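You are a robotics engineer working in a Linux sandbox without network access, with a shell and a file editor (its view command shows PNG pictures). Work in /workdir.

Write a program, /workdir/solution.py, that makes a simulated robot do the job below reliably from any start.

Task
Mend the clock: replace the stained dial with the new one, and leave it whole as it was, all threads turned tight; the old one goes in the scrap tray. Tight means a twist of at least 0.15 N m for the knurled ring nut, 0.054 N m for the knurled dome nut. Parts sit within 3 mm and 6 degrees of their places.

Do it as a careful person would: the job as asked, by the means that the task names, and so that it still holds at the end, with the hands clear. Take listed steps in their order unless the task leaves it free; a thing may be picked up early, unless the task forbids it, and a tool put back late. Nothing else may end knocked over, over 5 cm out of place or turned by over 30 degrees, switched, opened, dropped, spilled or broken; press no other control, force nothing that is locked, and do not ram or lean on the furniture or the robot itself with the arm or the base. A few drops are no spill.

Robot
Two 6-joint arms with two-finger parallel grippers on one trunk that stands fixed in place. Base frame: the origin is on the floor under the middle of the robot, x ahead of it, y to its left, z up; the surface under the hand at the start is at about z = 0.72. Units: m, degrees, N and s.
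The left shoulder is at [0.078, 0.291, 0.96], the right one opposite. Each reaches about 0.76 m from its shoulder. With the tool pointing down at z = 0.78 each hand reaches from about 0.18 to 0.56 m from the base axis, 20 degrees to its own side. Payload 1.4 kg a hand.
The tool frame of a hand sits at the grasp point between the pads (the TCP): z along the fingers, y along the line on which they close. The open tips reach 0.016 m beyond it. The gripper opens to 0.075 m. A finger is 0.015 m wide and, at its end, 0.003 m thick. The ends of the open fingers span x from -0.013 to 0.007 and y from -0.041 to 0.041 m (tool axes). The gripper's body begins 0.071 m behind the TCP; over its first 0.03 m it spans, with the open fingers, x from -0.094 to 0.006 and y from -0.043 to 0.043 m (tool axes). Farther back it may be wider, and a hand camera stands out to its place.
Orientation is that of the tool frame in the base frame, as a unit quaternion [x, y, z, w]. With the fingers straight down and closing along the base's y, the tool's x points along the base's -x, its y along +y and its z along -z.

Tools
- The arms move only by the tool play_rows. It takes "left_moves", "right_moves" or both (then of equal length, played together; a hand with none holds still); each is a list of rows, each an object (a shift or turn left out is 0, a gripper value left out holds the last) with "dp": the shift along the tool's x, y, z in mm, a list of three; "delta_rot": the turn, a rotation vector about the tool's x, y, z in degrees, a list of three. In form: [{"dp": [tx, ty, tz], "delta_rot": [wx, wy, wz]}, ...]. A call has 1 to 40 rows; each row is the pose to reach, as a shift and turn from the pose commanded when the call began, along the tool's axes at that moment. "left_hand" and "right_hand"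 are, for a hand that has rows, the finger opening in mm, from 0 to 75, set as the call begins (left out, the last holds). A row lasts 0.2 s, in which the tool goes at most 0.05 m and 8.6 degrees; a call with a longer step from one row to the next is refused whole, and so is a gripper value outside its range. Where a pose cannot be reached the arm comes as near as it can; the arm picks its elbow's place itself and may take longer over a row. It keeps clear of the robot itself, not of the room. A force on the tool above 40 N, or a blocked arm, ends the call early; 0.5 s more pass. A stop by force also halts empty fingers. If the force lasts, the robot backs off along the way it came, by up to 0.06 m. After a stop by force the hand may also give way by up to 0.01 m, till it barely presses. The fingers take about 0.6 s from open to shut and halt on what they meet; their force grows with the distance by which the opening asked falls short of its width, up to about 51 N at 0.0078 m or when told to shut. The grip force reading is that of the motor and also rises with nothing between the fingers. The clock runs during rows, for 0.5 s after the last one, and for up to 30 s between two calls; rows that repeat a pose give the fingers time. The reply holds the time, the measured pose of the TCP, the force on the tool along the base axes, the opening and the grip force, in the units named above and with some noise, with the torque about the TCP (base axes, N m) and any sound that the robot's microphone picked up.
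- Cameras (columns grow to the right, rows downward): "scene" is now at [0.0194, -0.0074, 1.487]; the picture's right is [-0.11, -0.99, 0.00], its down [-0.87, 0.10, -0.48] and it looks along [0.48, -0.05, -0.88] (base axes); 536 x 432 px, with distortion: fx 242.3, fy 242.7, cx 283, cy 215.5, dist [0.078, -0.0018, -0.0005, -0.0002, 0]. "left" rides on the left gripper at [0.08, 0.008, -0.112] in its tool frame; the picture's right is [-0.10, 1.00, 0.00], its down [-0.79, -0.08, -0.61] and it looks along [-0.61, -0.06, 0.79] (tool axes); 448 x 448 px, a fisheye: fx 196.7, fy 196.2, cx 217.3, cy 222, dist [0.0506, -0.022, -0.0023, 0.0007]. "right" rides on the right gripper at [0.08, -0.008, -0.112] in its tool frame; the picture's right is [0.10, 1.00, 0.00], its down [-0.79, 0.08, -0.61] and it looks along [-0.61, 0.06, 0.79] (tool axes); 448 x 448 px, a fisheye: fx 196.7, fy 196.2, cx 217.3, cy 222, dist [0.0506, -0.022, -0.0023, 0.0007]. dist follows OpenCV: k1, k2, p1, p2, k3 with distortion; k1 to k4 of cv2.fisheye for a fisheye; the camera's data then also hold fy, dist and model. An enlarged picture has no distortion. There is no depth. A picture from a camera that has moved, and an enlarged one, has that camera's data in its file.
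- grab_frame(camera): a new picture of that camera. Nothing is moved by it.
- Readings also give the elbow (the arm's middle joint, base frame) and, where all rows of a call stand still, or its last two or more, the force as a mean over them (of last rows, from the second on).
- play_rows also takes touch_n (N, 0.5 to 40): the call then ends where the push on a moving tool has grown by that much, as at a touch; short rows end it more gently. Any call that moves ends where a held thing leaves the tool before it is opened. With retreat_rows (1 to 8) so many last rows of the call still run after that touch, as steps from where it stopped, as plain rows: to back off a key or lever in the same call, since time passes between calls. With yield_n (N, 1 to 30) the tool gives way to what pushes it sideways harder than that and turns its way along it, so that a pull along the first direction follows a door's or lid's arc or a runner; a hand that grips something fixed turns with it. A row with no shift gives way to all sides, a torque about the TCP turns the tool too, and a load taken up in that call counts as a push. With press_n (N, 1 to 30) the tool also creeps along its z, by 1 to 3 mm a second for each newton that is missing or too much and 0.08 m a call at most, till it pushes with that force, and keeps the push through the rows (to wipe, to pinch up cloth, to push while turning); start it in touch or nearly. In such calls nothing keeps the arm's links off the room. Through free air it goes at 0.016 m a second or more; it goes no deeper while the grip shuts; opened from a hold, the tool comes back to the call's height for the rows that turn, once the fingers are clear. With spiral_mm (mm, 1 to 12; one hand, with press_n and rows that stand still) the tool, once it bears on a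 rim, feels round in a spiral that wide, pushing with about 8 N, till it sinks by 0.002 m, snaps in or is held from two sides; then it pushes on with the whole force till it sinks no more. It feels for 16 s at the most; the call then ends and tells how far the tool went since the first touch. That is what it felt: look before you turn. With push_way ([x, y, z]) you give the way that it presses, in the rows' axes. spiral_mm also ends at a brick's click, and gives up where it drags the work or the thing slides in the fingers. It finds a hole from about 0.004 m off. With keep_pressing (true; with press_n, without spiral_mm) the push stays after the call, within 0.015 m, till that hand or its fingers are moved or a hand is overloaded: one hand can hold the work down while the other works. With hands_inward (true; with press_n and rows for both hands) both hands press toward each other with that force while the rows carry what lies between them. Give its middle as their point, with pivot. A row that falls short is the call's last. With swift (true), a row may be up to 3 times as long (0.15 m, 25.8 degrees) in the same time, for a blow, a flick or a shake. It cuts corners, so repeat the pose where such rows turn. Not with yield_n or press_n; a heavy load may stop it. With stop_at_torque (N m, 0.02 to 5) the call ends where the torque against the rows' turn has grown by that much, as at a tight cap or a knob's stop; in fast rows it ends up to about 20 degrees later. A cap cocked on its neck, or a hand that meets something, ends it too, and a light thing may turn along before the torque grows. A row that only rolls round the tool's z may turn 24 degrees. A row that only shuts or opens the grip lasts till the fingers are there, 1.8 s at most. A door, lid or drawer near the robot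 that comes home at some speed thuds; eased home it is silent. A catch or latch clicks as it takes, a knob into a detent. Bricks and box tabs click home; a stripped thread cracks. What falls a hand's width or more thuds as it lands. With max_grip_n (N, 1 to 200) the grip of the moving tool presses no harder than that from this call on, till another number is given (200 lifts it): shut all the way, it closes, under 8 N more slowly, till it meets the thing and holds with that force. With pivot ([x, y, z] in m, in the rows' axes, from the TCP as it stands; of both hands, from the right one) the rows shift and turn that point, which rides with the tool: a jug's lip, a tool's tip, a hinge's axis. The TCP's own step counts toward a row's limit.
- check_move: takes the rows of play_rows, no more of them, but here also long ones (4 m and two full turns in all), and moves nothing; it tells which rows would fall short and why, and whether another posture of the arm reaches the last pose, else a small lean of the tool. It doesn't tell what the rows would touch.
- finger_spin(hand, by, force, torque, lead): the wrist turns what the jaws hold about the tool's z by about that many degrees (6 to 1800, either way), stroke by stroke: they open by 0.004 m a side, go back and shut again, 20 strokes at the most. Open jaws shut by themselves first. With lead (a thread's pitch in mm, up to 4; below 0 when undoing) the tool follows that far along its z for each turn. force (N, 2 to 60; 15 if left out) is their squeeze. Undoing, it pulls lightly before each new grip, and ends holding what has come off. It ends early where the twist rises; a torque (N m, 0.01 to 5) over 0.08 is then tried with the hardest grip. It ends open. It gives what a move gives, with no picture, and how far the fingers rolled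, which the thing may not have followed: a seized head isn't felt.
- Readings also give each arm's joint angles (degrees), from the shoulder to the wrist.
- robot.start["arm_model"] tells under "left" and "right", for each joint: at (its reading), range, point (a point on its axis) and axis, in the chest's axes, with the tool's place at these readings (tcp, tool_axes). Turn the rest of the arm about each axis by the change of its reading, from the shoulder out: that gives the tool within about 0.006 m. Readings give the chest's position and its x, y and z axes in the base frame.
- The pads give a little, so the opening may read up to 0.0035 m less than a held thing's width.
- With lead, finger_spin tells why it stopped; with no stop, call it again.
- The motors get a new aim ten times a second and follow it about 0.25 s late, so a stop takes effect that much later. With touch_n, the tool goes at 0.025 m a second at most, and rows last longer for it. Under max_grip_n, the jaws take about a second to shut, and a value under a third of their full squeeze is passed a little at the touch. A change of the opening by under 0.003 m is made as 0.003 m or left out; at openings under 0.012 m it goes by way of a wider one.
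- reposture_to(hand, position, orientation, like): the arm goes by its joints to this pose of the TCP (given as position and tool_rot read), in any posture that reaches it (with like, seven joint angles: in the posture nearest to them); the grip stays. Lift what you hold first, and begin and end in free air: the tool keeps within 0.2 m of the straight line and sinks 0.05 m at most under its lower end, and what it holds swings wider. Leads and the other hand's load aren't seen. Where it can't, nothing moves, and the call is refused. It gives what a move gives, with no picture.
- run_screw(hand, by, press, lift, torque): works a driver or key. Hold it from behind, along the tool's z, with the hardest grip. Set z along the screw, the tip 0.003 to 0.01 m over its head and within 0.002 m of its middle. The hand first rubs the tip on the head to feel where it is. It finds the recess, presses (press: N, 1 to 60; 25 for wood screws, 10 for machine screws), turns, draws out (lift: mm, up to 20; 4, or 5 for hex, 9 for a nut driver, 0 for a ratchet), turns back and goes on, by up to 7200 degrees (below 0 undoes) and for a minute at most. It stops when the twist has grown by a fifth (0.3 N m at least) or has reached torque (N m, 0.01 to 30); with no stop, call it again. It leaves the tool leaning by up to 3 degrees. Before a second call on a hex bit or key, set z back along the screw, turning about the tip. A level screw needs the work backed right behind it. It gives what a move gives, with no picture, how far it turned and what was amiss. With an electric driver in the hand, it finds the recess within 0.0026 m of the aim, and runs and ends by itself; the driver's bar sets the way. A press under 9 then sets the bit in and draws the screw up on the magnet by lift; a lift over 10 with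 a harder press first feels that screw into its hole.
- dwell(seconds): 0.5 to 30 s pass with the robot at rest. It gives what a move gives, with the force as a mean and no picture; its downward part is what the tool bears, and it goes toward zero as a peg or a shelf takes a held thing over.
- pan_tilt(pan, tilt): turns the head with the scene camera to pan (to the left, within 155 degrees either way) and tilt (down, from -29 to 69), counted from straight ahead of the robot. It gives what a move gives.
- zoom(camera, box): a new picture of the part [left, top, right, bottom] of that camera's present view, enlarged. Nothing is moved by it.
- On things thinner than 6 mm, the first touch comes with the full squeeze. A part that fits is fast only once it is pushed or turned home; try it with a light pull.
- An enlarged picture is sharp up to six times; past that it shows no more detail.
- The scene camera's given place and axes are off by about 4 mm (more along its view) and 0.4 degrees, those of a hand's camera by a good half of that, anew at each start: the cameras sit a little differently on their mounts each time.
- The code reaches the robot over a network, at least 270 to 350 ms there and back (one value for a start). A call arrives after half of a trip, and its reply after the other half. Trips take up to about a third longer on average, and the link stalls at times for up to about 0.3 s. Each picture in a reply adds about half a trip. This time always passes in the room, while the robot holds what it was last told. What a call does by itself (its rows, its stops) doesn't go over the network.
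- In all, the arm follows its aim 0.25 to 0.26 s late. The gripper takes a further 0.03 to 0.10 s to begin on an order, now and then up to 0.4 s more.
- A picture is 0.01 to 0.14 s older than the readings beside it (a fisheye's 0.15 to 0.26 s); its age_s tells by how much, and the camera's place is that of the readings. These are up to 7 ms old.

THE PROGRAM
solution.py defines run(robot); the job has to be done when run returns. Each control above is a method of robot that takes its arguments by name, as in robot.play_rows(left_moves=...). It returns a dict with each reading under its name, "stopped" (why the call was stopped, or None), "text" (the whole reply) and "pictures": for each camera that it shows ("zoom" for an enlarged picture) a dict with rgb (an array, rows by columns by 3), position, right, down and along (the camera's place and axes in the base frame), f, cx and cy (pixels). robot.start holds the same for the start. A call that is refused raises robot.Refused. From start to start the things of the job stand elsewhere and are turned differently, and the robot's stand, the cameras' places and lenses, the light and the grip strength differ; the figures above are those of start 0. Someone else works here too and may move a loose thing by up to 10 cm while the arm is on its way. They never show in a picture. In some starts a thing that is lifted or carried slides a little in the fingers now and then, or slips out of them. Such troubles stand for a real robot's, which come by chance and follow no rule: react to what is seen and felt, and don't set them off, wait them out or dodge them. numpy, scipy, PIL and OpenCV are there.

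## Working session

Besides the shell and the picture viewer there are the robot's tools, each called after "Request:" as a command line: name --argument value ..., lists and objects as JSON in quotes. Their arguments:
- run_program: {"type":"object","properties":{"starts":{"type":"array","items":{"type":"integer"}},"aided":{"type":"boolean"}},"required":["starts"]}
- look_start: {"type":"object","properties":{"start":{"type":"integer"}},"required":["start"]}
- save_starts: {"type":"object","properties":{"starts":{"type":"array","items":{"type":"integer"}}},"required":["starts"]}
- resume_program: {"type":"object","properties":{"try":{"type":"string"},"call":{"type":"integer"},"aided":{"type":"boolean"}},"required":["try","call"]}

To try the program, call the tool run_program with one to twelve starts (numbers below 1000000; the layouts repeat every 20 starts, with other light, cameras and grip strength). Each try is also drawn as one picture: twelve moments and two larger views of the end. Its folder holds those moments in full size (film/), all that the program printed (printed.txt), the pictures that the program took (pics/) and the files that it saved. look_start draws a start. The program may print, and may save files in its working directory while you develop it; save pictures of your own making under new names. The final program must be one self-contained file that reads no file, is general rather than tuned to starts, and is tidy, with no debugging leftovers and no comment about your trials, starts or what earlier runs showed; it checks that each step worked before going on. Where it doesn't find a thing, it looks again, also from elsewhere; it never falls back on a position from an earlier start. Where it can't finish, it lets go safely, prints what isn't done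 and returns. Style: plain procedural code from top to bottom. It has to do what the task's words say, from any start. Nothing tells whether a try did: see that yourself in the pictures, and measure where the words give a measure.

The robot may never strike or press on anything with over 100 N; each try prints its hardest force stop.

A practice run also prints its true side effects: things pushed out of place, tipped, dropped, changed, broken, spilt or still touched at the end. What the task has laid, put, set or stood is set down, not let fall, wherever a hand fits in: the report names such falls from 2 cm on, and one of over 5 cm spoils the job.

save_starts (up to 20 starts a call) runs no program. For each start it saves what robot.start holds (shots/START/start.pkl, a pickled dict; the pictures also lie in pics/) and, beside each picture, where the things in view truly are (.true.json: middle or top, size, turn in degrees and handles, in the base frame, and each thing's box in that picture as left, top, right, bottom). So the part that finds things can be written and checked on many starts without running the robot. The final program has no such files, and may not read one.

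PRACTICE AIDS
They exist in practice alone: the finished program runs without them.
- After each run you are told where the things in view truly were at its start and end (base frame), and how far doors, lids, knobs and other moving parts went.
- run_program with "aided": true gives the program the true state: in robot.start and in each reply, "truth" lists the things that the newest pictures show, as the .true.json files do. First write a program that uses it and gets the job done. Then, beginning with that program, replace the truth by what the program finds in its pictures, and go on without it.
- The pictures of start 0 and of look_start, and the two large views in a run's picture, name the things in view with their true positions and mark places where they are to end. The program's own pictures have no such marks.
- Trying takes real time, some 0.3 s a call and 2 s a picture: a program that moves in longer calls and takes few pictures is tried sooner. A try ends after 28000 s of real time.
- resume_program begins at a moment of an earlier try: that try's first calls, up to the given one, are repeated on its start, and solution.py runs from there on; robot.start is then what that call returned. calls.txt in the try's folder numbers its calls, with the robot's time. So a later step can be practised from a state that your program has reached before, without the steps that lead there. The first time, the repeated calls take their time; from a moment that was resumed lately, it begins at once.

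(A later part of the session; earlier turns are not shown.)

Request:
run_program --starts '[11,13,17,20,22,23,25,30,34,35]' --aided true

```text
start 11: the program ran to its end; ended at 1337 s after 599 calls; force stops 0; side effects: none; picture: runs/032_start11/film.png
truly, at the start (base frame, m): new dial middle [0.441, 0.205, 0.727], turned 166.0 degrees; knurled ring nut middle [0.42, -0.04, 0.757], turned -90.0 degrees; hour hand middle [0.432, -0.04, 0.765], turned -90.0 degrees; minute hand middle [0.439, -0.04, 0.774], turned -90.0 degrees; knurled dome nut middle [0.42, -0.04, 0.784], turned -90.0 degrees; stained dial middle [0.42, -0.04, 0.757], turned -90.0 degrees; scrap tray top [0.49, -0.3, 0.724], turned -90.0 degrees; scrap tray middle [0.49, -0.3, 0.734], turned -90.0 degrees; onyx clock case middle [0.414, -0.04, 0.752], turned -90.0 degrees; round gem middle [0.42, -0.51, 0.726], turned -90.0 degrees; leaflet middle [0.643, 0.046, 0.853], turned -96.0 degrees; drop gem middle [0.348, -0.579, 0.726], turned 60.0 degrees; small round gem middle [0.42, -0.58, 0.726], turned -90.0 degrees
truly, at the end (base frame, m): new dial middle [0.419, -0.041, 0.757], turned -91.0 degrees; knurled ring nut middle [0.419, -0.041, 0.757], turned 5.0 degrees; hour hand middle [0.43, -0.041, 0.765], turned -91.0 degrees; minute hand middle [0.438, -0.041, 0.774], turned -90.0 degrees; knurled dome nut middle [0.419, -0.041, 0.784], turned -48.0 degrees; stained dial middle [0.508, -0.292, 0.731], turned -180.0 degrees; scrap tray top [0.49, -0.3, 0.724], turned -90.0 degrees; khus attar vial middle [0.36, 0.525, 0.75], turned -55.0 degrees; rose attar vial middle [0.41, 0.445, 0.75], turned -78.0 degrees; round gem middle [0.42, -0.51, 0.726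], turned -90.0 degrees; drop gem middle [0.348, -0.579, 0.726], turned 60.0 degrees; small round gem middle [0.42, -0.58, 0.726], turned -90.0 degrees; scrap tray middle [0.49, -0.3, 0.734], turned -90.0 degrees; jasmine attar vial middle [0.49, 0.525, 0.75], turned -110.0 degrees; square gem middle [0.49, -0.58, 0.726], turned -110.0 degrees; attar gift stand middle [0.44, 0.705, 0.732], turned -90.0 degrees
right 0 (-72, 144)
ALL DONE

start 13: the program ran to its end; ended at 1420 s after 622 calls; force stops 0; side effects: none; picture: runs/032_start13/film.png
truly, at the start (base frame, m): new dial middle [0.459, 0.29, 0.727], turned 125.0 degrees; knurled ring nut middle [0.42, -0.04, 0.757], turned -90.0 degrees; hour hand middle [0.432, -0.04, 0.765], turned -90.0 degrees; minute hand middle [0.439, -0.04, 0.774], turned -90.0 degrees; knurled dome nut middle [0.42, -0.04, 0.784], turned -90.0 degrees; stained dial middle [0.42, -0.04, 0.757], turned -90.0 degrees; scrap tray top [0.49, -0.3, 0.724], turned -90.0 degrees; onyx clock case middle [0.414, -0.04, 0.752], turned -90.0 degrees; scrap tray middle [0.49, -0.3, 0.734], turned -90.0 degrees; round gem middle [0.42, -0.51, 0.726], turned -90.0 degrees; rose attar vial middle [0.41, 0.445, 0.75], turned -78.0 degrees; drop gem middle [0.348, -0.579, 0.726], turned 60.0 degrees; leaflet middle [0.739, -0.128, 0.853], turned -101.0 degrees; small round gem middle [0.42, -0.58, 0.726], turned -90.0 degrees
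truly, at the end (base frame, m): new dial middle [0.42, -0.041, 0.757], turned -90.0 degrees; knurled ring nut middle [0.42, -0.041, 0.757], turned -16.0 degrees; hour hand middle [0.431, -0.04, 0.765], turned -89.0 degrees; minute hand middle [0.439, -0.04, 0.774], turned -88.0 degrees; knurled dome nut middle [0.42, -0.041, 0.784], turned -51.0 degrees; stained dial middle [0.49, -0.289, 0.731], turned 179.0 degrees; scrap tray top [0.49, -0.3, 0.724], turned -90.0 degrees; khus attar vial middle [0.36, 0.525, 0.75], turned -55.0 degrees; rose attar vial middle [0.41, 0.445, 0.75], turned -78.0 degrees; round gem middle [0.42, -0.51, 0.726], turned -90.0 degrees; drop gem middle [0.348, -0.579, 0.726], turned 60.0 degrees; scrap tray middle [0.49, -0.3, 0.734], turned -90.0 degrees; small round gem middle [0.42, -0.58, 0.726], turned -90.0 degrees; jasmine attar vial middle [0.49, 0.525, 0.75], turned -110.0 degrees; square gem middle [0.49, -0.58, 0.726], turned -110.0 degrees; attar gift stand middle [0.44, 0.705, 0.732], turned -90.0 degrees
right 0 (-72, 144)
ALL DONE

start 17: the program ran to its end; ended at 1246 s after 623 calls; force stops 0; side effects: none; picture: runs/032_start17/film.png
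truly, at the start (base frame, m): new dial middle [0.553, 0.216, 0.727], turned 87.0 degrees; knurled ring nut middle [0.47, 0.06, 0.757], turned -90.0 degrees; stained dial middle [0.47, 0.06, 0.757], turned -90.0 degrees; scrap tray top [0.54, -0.2, 0.724], turned -90.0 degrees; onyx clock case middle [0.464, 0.06, 0.752], turned -90.0 degrees; scrap tray middle [0.54, -0.2, 0.734], turned -90.0 degrees; round gem middle [0.47, -0.41, 0.726], turned -90.0 degrees
truly, at the end (base frame, m): new dial middle [0.47, 0.059, 0.757], turned -89.0 degrees; knurled ring nut middle [0.469, 0.059, 0.757], turned -60.0 degrees; hour hand middle [0.481, 0.059, 0.765], turned -90.0 degrees; minute hand middle [0.398, 0.156, 0.724], turned -94.0 degrees; knurled dome nut middle [0.347, 0.096, 0.726], turned -160.0 degrees; stained dial middle [0.538, -0.193, 0.731], turned -90.0 degrees; scrap tray top [0.54, -0.2, 0.724], turned -90.0 degrees; onyx clock case middle [0.463, 0.059, 0.752], turned -89.0 degrees; drop gem middle [0.398, -0.479, 0.726], turned 60.0 degrees; round gem middle [0.47, -0.41, 0.726], turned -90.0 degrees; small round gem middle [0.47, -0.48, 0.726], turned -90.0 degrees; square gem middle [0.54, -0.48, 0.726], turned -110.0 degrees; scrap tray middle [0.54, -0.2, 0.734], turned -90.0 degrees; necklace setting block middle [0.47, -0.68, 0.736], turned -90.0 degrees; rose attar vial middle [0.46, 0.545, 0.75], turned -78.0 degrees; leaflet middle [0.839, 0.11, 0.853], turned -95.0 degrees
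left 0 (-138, 78)
Mishap: the minute hand is not between the fingers.
Mishap: the minute hand is not where it was.
Mishap: the minute hand is not where it was.
Mishap: the minute hand is not where it was.
Mishap: the minute hand is not where it was.
Mishap: the minute hand is not where it was.
Mishap: the minute hand is not where it was.
STOP put the minute hand back too many mishaps

start 20: the program ran to its end; ended at 1613 s after 688 calls; force stops 0; side effects: none; picture: runs/032_start20/film.png
truly, at the start (base frame, m): new dial middle [0.619, 0.126, 0.727], turned -58.0 degrees; knurled ring nut middle [0.481, 0.028, 0.757], turned -135.0 degrees; stained dial middle [0.481, 0.028, 0.757], turned -135.0 degrees; scrap tray top [0.346, -0.205, 0.724], turned -135.0 degrees; scrap tray middle [0.346, -0.205, 0.734], turned -135.0 degrees; onyx clock case middle [0.477, 0.032, 0.752], turned -135.0 degrees; round gem middle [0.148, -0.304, 0.726], turned -135.0 degrees; square gem middle [0.148, -0.403, 0.726], turned -155.0 degrees
truly, at the end (base frame, m): new dial middle [0.484, 0.028, 0.757], turned -135.0 degrees; knurled ring nut middle [0.484, 0.028, 0.757], turned 91.0 degrees; hour hand middle [0.492, 0.02, 0.765], turned -134.0 degrees; minute hand middle [0.497, 0.014, 0.774], turned -135.0 degrees; knurled dome nut middle [0.484, 0.028, 0.784], turned 60.0 degrees; stained dial middle [0.349, -0.206, 0.731], turned 135.0 degrees; scrap tray top [0.346, -0.205, 0.724], turned -135.0 degrees; square gem middle [0.148, -0.403, 0.726], turned -155.0 degrees; round gem middle [0.148, -0.304, 0.726], turned -135.0 degrees; scrap tray middle [0.346, -0.205, 0.734], turned -135.0 degrees; necklace setting block middle [-0.043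, -0.495, 0.736], turned -135.0 degrees; leaflet middle [0.204, -0.742, 0.853], turned -135.0 degrees
left 8 (-90, 120)
Mishap: the ring nut is not where it was.
ALL DONE

start 22: the program ran to its end; ended at 1508 s after 641 calls; force stops 0; side effects: none; picture: runs/032_start22/film.png
truly, at the start (base frame, m): new dial middle [0.442, 0.132, 0.727], turned 98.0 degrees; knurled ring nut middle [0.42, -0.09, 0.757], turned -90.0 degrees; hour hand middle [0.432, -0.09, 0.765], turned -90.0 degrees; knurled dome nut middle [0.42, -0.09, 0.784], turned -90.0 degrees; stained dial middle [0.42, -0.09, 0.757], turned -90.0 degrees; scrap tray top [0.49, -0.35, 0.724], turned -90.0 degrees; onyx clock case middle [0.414, -0.09, 0.752], turned -90.0 degrees; scrap tray middle [0.49, -0.35, 0.734], turned -90.0 degrees; round gem middle [0.42, -0.56, 0.726], turned -90.0 degrees; rose attar vial middle [0.41, 0.395, 0.75], turned -78.0 degrees; leaflet middle [0.691, 0.013, 0.853], turned -85.0 degrees
truly, at the end (base frame, m): new dial middle [0.421, -0.09, 0.757], turned -90.0 degrees; knurled ring nut middle [0.42, -0.09, 0.757], turned -75.0 degrees; hour hand middle [0.432, -0.09, 0.765], turned -88.0 degrees; minute hand middle [0.44, -0.089, 0.774], turned -89.0 degrees; knurled dome nut middle [0.42, -0.09, 0.784], turned -53.0 degrees; stained dial middle [0.493, -0.341, 0.731], turned -179.0 degrees; scrap tray top [0.49, -0.35, 0.724], turned -90.0 degrees; khus attar vial middle [0.36, 0.475, 0.75], turned -55.0 degrees; rose attar vial middle [0.41, 0.395, 0.75], turned -78.0 degrees; round gem middle [0.42, -0.56, 0.726], turned -90.0 degrees; scrap tray middle [0.49, -0.35, 0.734], turned -90.0 degrees; jasmine attar vial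 middle [0.49, 0.475, 0.75], turned -110.0 degrees; drop gem middle [0.348, -0.629, 0.726], turned 60.0 degrees; small round gem middle [0.42, -0.63, 0.726], turned -90.0 degrees; attar gift stand middle [0.44, 0.655, 0.732], turned -90.0 degrees; square gem middle [0.49, -0.63, 0.726], turned -110.0 degrees
right 0 (-78, 138)
ALL DONE

start 23: the program ran to its end; ended at 1468 s after 677 calls; force stops 0; side effects: none; picture: runs/032_start23/film.png
truly, at the start (base frame, m): new dial middle [0.397, 0.371, 0.727], turned -177.0 degrees; knurled ring nut middle [0.47, 0.06, 0.757], turned -90.0 degrees; knurled dome nut middle [0.47, 0.06, 0.784], turned -90.0 degrees; stained dial middle [0.47, 0.06, 0.757], turned -90.0 degrees; scrap tray top [0.54, -0.2, 0.724], turned -90.0 degrees; onyx clock case middle [0.464, 0.06, 0.752], turned -90.0 degrees; scrap tray middle [0.54, -0.2, 0.734], turned -90.0 degrees; round gem middle [0.47, -0.41, 0.726], turned -90.0 degrees; rose attar vial middle [0.46, 0.545, 0.75], turned -78.0 degrees
truly, at the end (base frame, m): new dial middle [0.468, 0.062, 0.757], turned -91.0 degrees; knurled ring nut middle [0.468, 0.062, 0.757], turned -50.0 degrees; hour hand middle [0.48, 0.062, 0.765], turned -92.0 degrees; minute hand middle [0.488, 0.062, 0.774], turned -91.0 degrees; knurled dome nut middle [0.468, 0.062, 0.784], turned -55.0 degrees; stained dial middle [0.547, -0.195, 0.731], turned -180.0 degrees; scrap tray top [0.54, -0.2, 0.724], turned -90.0 degrees; drop gem middle [0.398, -0.479, 0.726], turned 60.0 degrees; round gem middle [0.47, -0.41, 0.726], turned -90.0 degrees; small round gem middle [0.47, -0.48, 0.726], turned -90.0 degrees; rose attar vial middle [0.46, 0.545, 0.75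], turned -78.0 degrees; khus attar vial middle [0.41, 0.625, 0.75], turned -55.0 degrees; square gem middle [0.54, -0.48, 0.726], turned -110.0 degrees; scrap tray middle [0.54, -0.2, 0.734], turned -90.0 degrees; necklace setting block middle [0.47, -0.68, 0.736], turned -90.0 degrees; jasmine attar vial middle [0.54, 0.625, 0.75], turned -110.0 degrees
left 0 (-138, 78)
Mishap: the hole does not find the shaft.
ALL DONE

start 25: the program ran to its end; ended at 1207 s after 516 calls; force stops 1, the hardest at 40 N; side effects: none; picture: runs/032_start25/film.png
truly, at the start (base frame, m): new dial middle [0.357, 0.1, 0.727], turned 129.0 degrees; knurled ring nut middle [0.32, -0.09, 0.757], turned -90.0 degrees; hour hand middle [0.332, -0.09, 0.765], turned -90.0 degrees; minute hand middle [0.339, -0.09, 0.774], turned -90.0 degrees; knurled dome nut middle [0.32, -0.09, 0.784], turned -90.0 degrees; stained dial middle [0.32, -0.09, 0.757], turned -90.0 degrees; scrap tray top [0.39, -0.35, 0.724], turned -90.0 degrees; onyx clock case middle [0.314, -0.09, 0.752], turned -90.0 degrees; scrap tray middle [0.39, -0.35, 0.734], turned -90.0 degrees; rose attar vial middle [0.31, 0.395, 0.75], turned -78.0 degrees; leaflet middle [0.628, -0.188, 0.853], turned -87.0 degrees; round gem middle [0.32, -0.56, 0.726], turned -90.0 degrees
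truly, at the end (base frame, m): new dial middle [0.318, -0.09, 0.757], turned -90.0 degrees; knurled ring nut middle [0.318, -0.091, 0.757], turned 16.0 degrees; hour hand middle [0.329, -0.091, 0.765], turned -89.0 degrees; minute hand middle [0.337, -0.091, 0.774], turned -90.0 degrees; knurled dome nut middle [0.318, -0.091, 0.784], turned 12.0 degrees; stained dial middle [0.396, -0.349, 0.731], turned -89.0 degrees; scrap tray top [0.39, -0.35, 0.724], turned -90.0 degrees; rose attar vial middle [0.31, 0.395, 0.75], turned -78.0 degrees; khus attar vial middle [0.26, 0.475, 0.75], turned -55.0 degrees; jasmine attar vial middle [0.39, 0.475, 0.75], turned -110.0 degrees; scrap tray middle [0.39, -0.35, 0.734], turned -90.0 degrees; round gem middle [0.32, -0.56, 0.726], turned -90.0 degrees; drop gem middle [0.248, -0.629, 0.726], turned 60.0 degrees; small round gem middle [0.32, -0.63, 0.726], turned -90.0 degrees; attar gift stand middle [0.34, 0.655, 0.732], turned -90.0 degrees; square gem middle [0.39, -0.63, 0.726], turned -110.0 degrees
right 0 (-72, 150)
Mishap: stopped in row 1 (right hand): the force on the tool passed its limit at 40 N (the readings are from after the stop); the commanded pose is now the measured one.
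ALL DONE

start 30: the program ran to its end; ended at 1561 s after 671 calls; force stops 0; side effects: none; picture: runs/032_start30/film.png
truly, at the start (base frame, m): new dial middle [0.602, 0.169, 0.727], turned 18.0 degrees; knurled ring nut middle [0.481, 0.028, 0.757], turned -135.0 degrees; minute hand middle [0.494, 0.015, 0.774], turned -135.0 degrees; knurled dome nut middle [0.481, 0.028, 0.784], turned -135.0 degrees; stained dial middle [0.481, 0.028, 0.757], turned -135.0 degrees; scrap tray top [0.346, -0.205, 0.724], turned -135.0 degrees; scrap tray middle [0.346, -0.205, 0.734], turned -135.0 degrees; onyx clock case middle [0.477, 0.032, 0.752], turned -135.0 degrees; round gem middle [0.148, -0.304, 0.726], turned -135.0 degrees; square gem middle [0.148, -0.403, 0.726], turned -155.0 degrees; leaflet middle [0.658, -0.258, 0.853], turned -146.0 degrees
truly, at the end (base frame, m): new dial middle [0.48, 0.028, 0.757], turned -135.0 degrees; knurled ring nut middle [0.481, 0.028, 0.757], turned -104.0 degrees; hour hand middle [0.489, 0.021, 0.765], turned -133.0 degrees; minute hand middle [0.494, 0.015, 0.774], turned -135.0 degrees; knurled dome nut middle [0.481, 0.028, 0.784], turned -92.0 degrees; stained dial middle [0.36, -0.212, 0.731], turned 135.0 degrees; scrap tray top [0.346, -0.205, 0.724], turned -135.0 degrees; scrap tray middle [0.346, -0.205, 0.734], turned -135.0 degrees; leaflet middle [0.204, -0.742, 0.853], turned -135.0 degrees; necklace setting block middle [-0.043, -0.495, 0.736], turned -135.0 degrees; leaflet middle [0.658, -0.258, 0.853], turned -146.0 degrees
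left 8 (-96, 120)
Mishap: the dial is out of sight.
Mishap: a pose is beyond the left arm's reach.
ALL DONE

start 34: the program ran to its end; ended at 652 s after 335 calls; force stops 0; side effects: none; picture: runs/032_start34/film.png
truly, at the start (base frame, m): new dial middle [0.615, 0.016, 0.727], turned -5.0 degrees; knurled ring nut middle [0.47, -0.14, 0.757], turned -90.0 degrees; stained dial middle [0.47, -0.14, 0.757], turned -90.0 degrees; scrap tray top [0.54, -0.4, 0.724], turned -90.0 degrees; onyx clock case middle [0.464, -0.14, 0.752], turned -90.0 degrees; scrap tray middle [0.54, -0.4, 0.734], turned -90.0 degrees; round gem middle [0.47, -0.61, 0.726], turned -90.0 degrees; rose attar vial middle [0.46, 0.345, 0.75], turned -78.0 degrees; drop gem middle [0.398, -0.679, 0.726], turned 60.0 degrees; small round gem middle [0.47, -0.68, 0.726], turned -90.0 degrees
truly, at the end (base frame, m): new dial middle [0.615, 0.016, 0.727], turned -5.0 degrees; hour hand middle [0.343, -0.112, 0.724], turned -90.0 degrees; minute hand middle [0.343, -0.245, 0.724], turned -136.0 degrees; stained dial middle [0.469, -0.14, 0.757], turned -90.0 degrees; scrap tray top [0.54, -0.4, 0.724], turned -90.0 degrees; onyx clock case middle [0.463, -0.14, 0.752], turned -90.0 degrees; khus attar vial middle [0.41, 0.425, 0.75], turned -55.0 degrees; leaflet middle [0.812, -0.172, 0.853], turned -96.0 degrees; rose attar vial middle [0.46, 0.345, 0.75], turned -78.0 degrees; jasmine attar vial middle [0.54, 0.425, 0.75], turned -110.0 degrees; attar gift stand middle [0.49, 0.605, 0.732], turned -90.0 degrees; scrap tray middle [0.54, -0.4, 0.734], turned -90.0 degrees
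right 0 (-90, 132)
Mishap: the dial is out of sight.
Mishap: the dial is out of sight.
Mishap: the dial is out of sight.
Mishap: the dial is out of sight.
Mishap: the dial is out of sight.
Mishap: the dial is out of sight.
Mishap: the dial is out of sight.
STOP scrap the stained dial too many mishaps

start 35: the program ran to its end; ended at 1625 s after 709 calls; force stops 0; side effects: none; picture: runs/032_start35/film.png
truly, at the start (base frame, m): new dial middle [0.518, 0.187, 0.727], turned 176.0 degrees; knurled ring nut middle [0.42, -0.04, 0.757], turned -90.0 degrees; hour hand middle [0.432, -0.04, 0.765], turned -90.0 degrees; minute hand middle [0.439, -0.04, 0.774], turned -90.0 degrees; knurled dome nut middle [0.42, -0.04, 0.784], turned -90.0 degrees; stained dial middle [0.42, -0.04, 0.757], turned -90.0 degrees; scrap tray top [0.49, -0.3, 0.724], turned -90.0 degrees; onyx clock case middle [0.414, -0.04, 0.752], turned -90.0 degrees; scrap tray middle [0.49, -0.3, 0.734], turned -90.0 degrees; rose attar vial middle [0.41, 0.445, 0.75], turned -78.0 degrees; khus attar vial middle [0.36, 0.525, 0.75], turned -55.0 degrees; jasmine attar vial middle [0.49, 0.525, 0.75], turned -110.0 degrees
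truly, at the end (base frame, m): new dial middle [0.42, -0.04, 0.757], turned -90.0 degrees; knurled ring nut middle [0.42, -0.04, 0.757], turned -20.0 degrees; hour hand middle [0.432, -0.04, 0.765], turned -90.0 degrees; minute hand middle [0.439, -0.04, 0.774], turned -90.0 degrees; knurled dome nut middle [0.42, -0.04, 0.784], turned -57.0 degrees; stained dial middle [0.501, -0.296, 0.731], turned -180.0 degrees; scrap tray top [0.49, -0.3, 0.724], turned -90.0 degrees; rose attar vial middle [0.41, 0.445, 0.75], turned -78.0 degrees; khus attar vial middle [0.36, 0.525, 0.75], turned -55.0 degrees; round gem middle [0.42, -0.51, 0.726], turned -90.0 degrees; drop gem middle [0.348, -0.579, 0.726], turned 60.0 degrees; small round gem middle [0.42, -0.58, 0.726], turned -90.0 degrees; scrap tray middle [0.49, -0.3, 0.734], turned -90.0 degrees; jasmine attar vial middle [0.49, 0.525, 0.75], turned -110.0 degrees; square gem middle [0.49, -0.58, 0.726], turned -110.0 degrees; attar gift stand middle [0.44, 0.705, 0.732], turned -90.0 degrees
right 0 (-72, 144)
Mishap: stopped in row 8 (left hand): the held thing left the tool; the commanded pose is now the measured one.
Mishap: the hole does not find the shaft.
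ALL DONE
```

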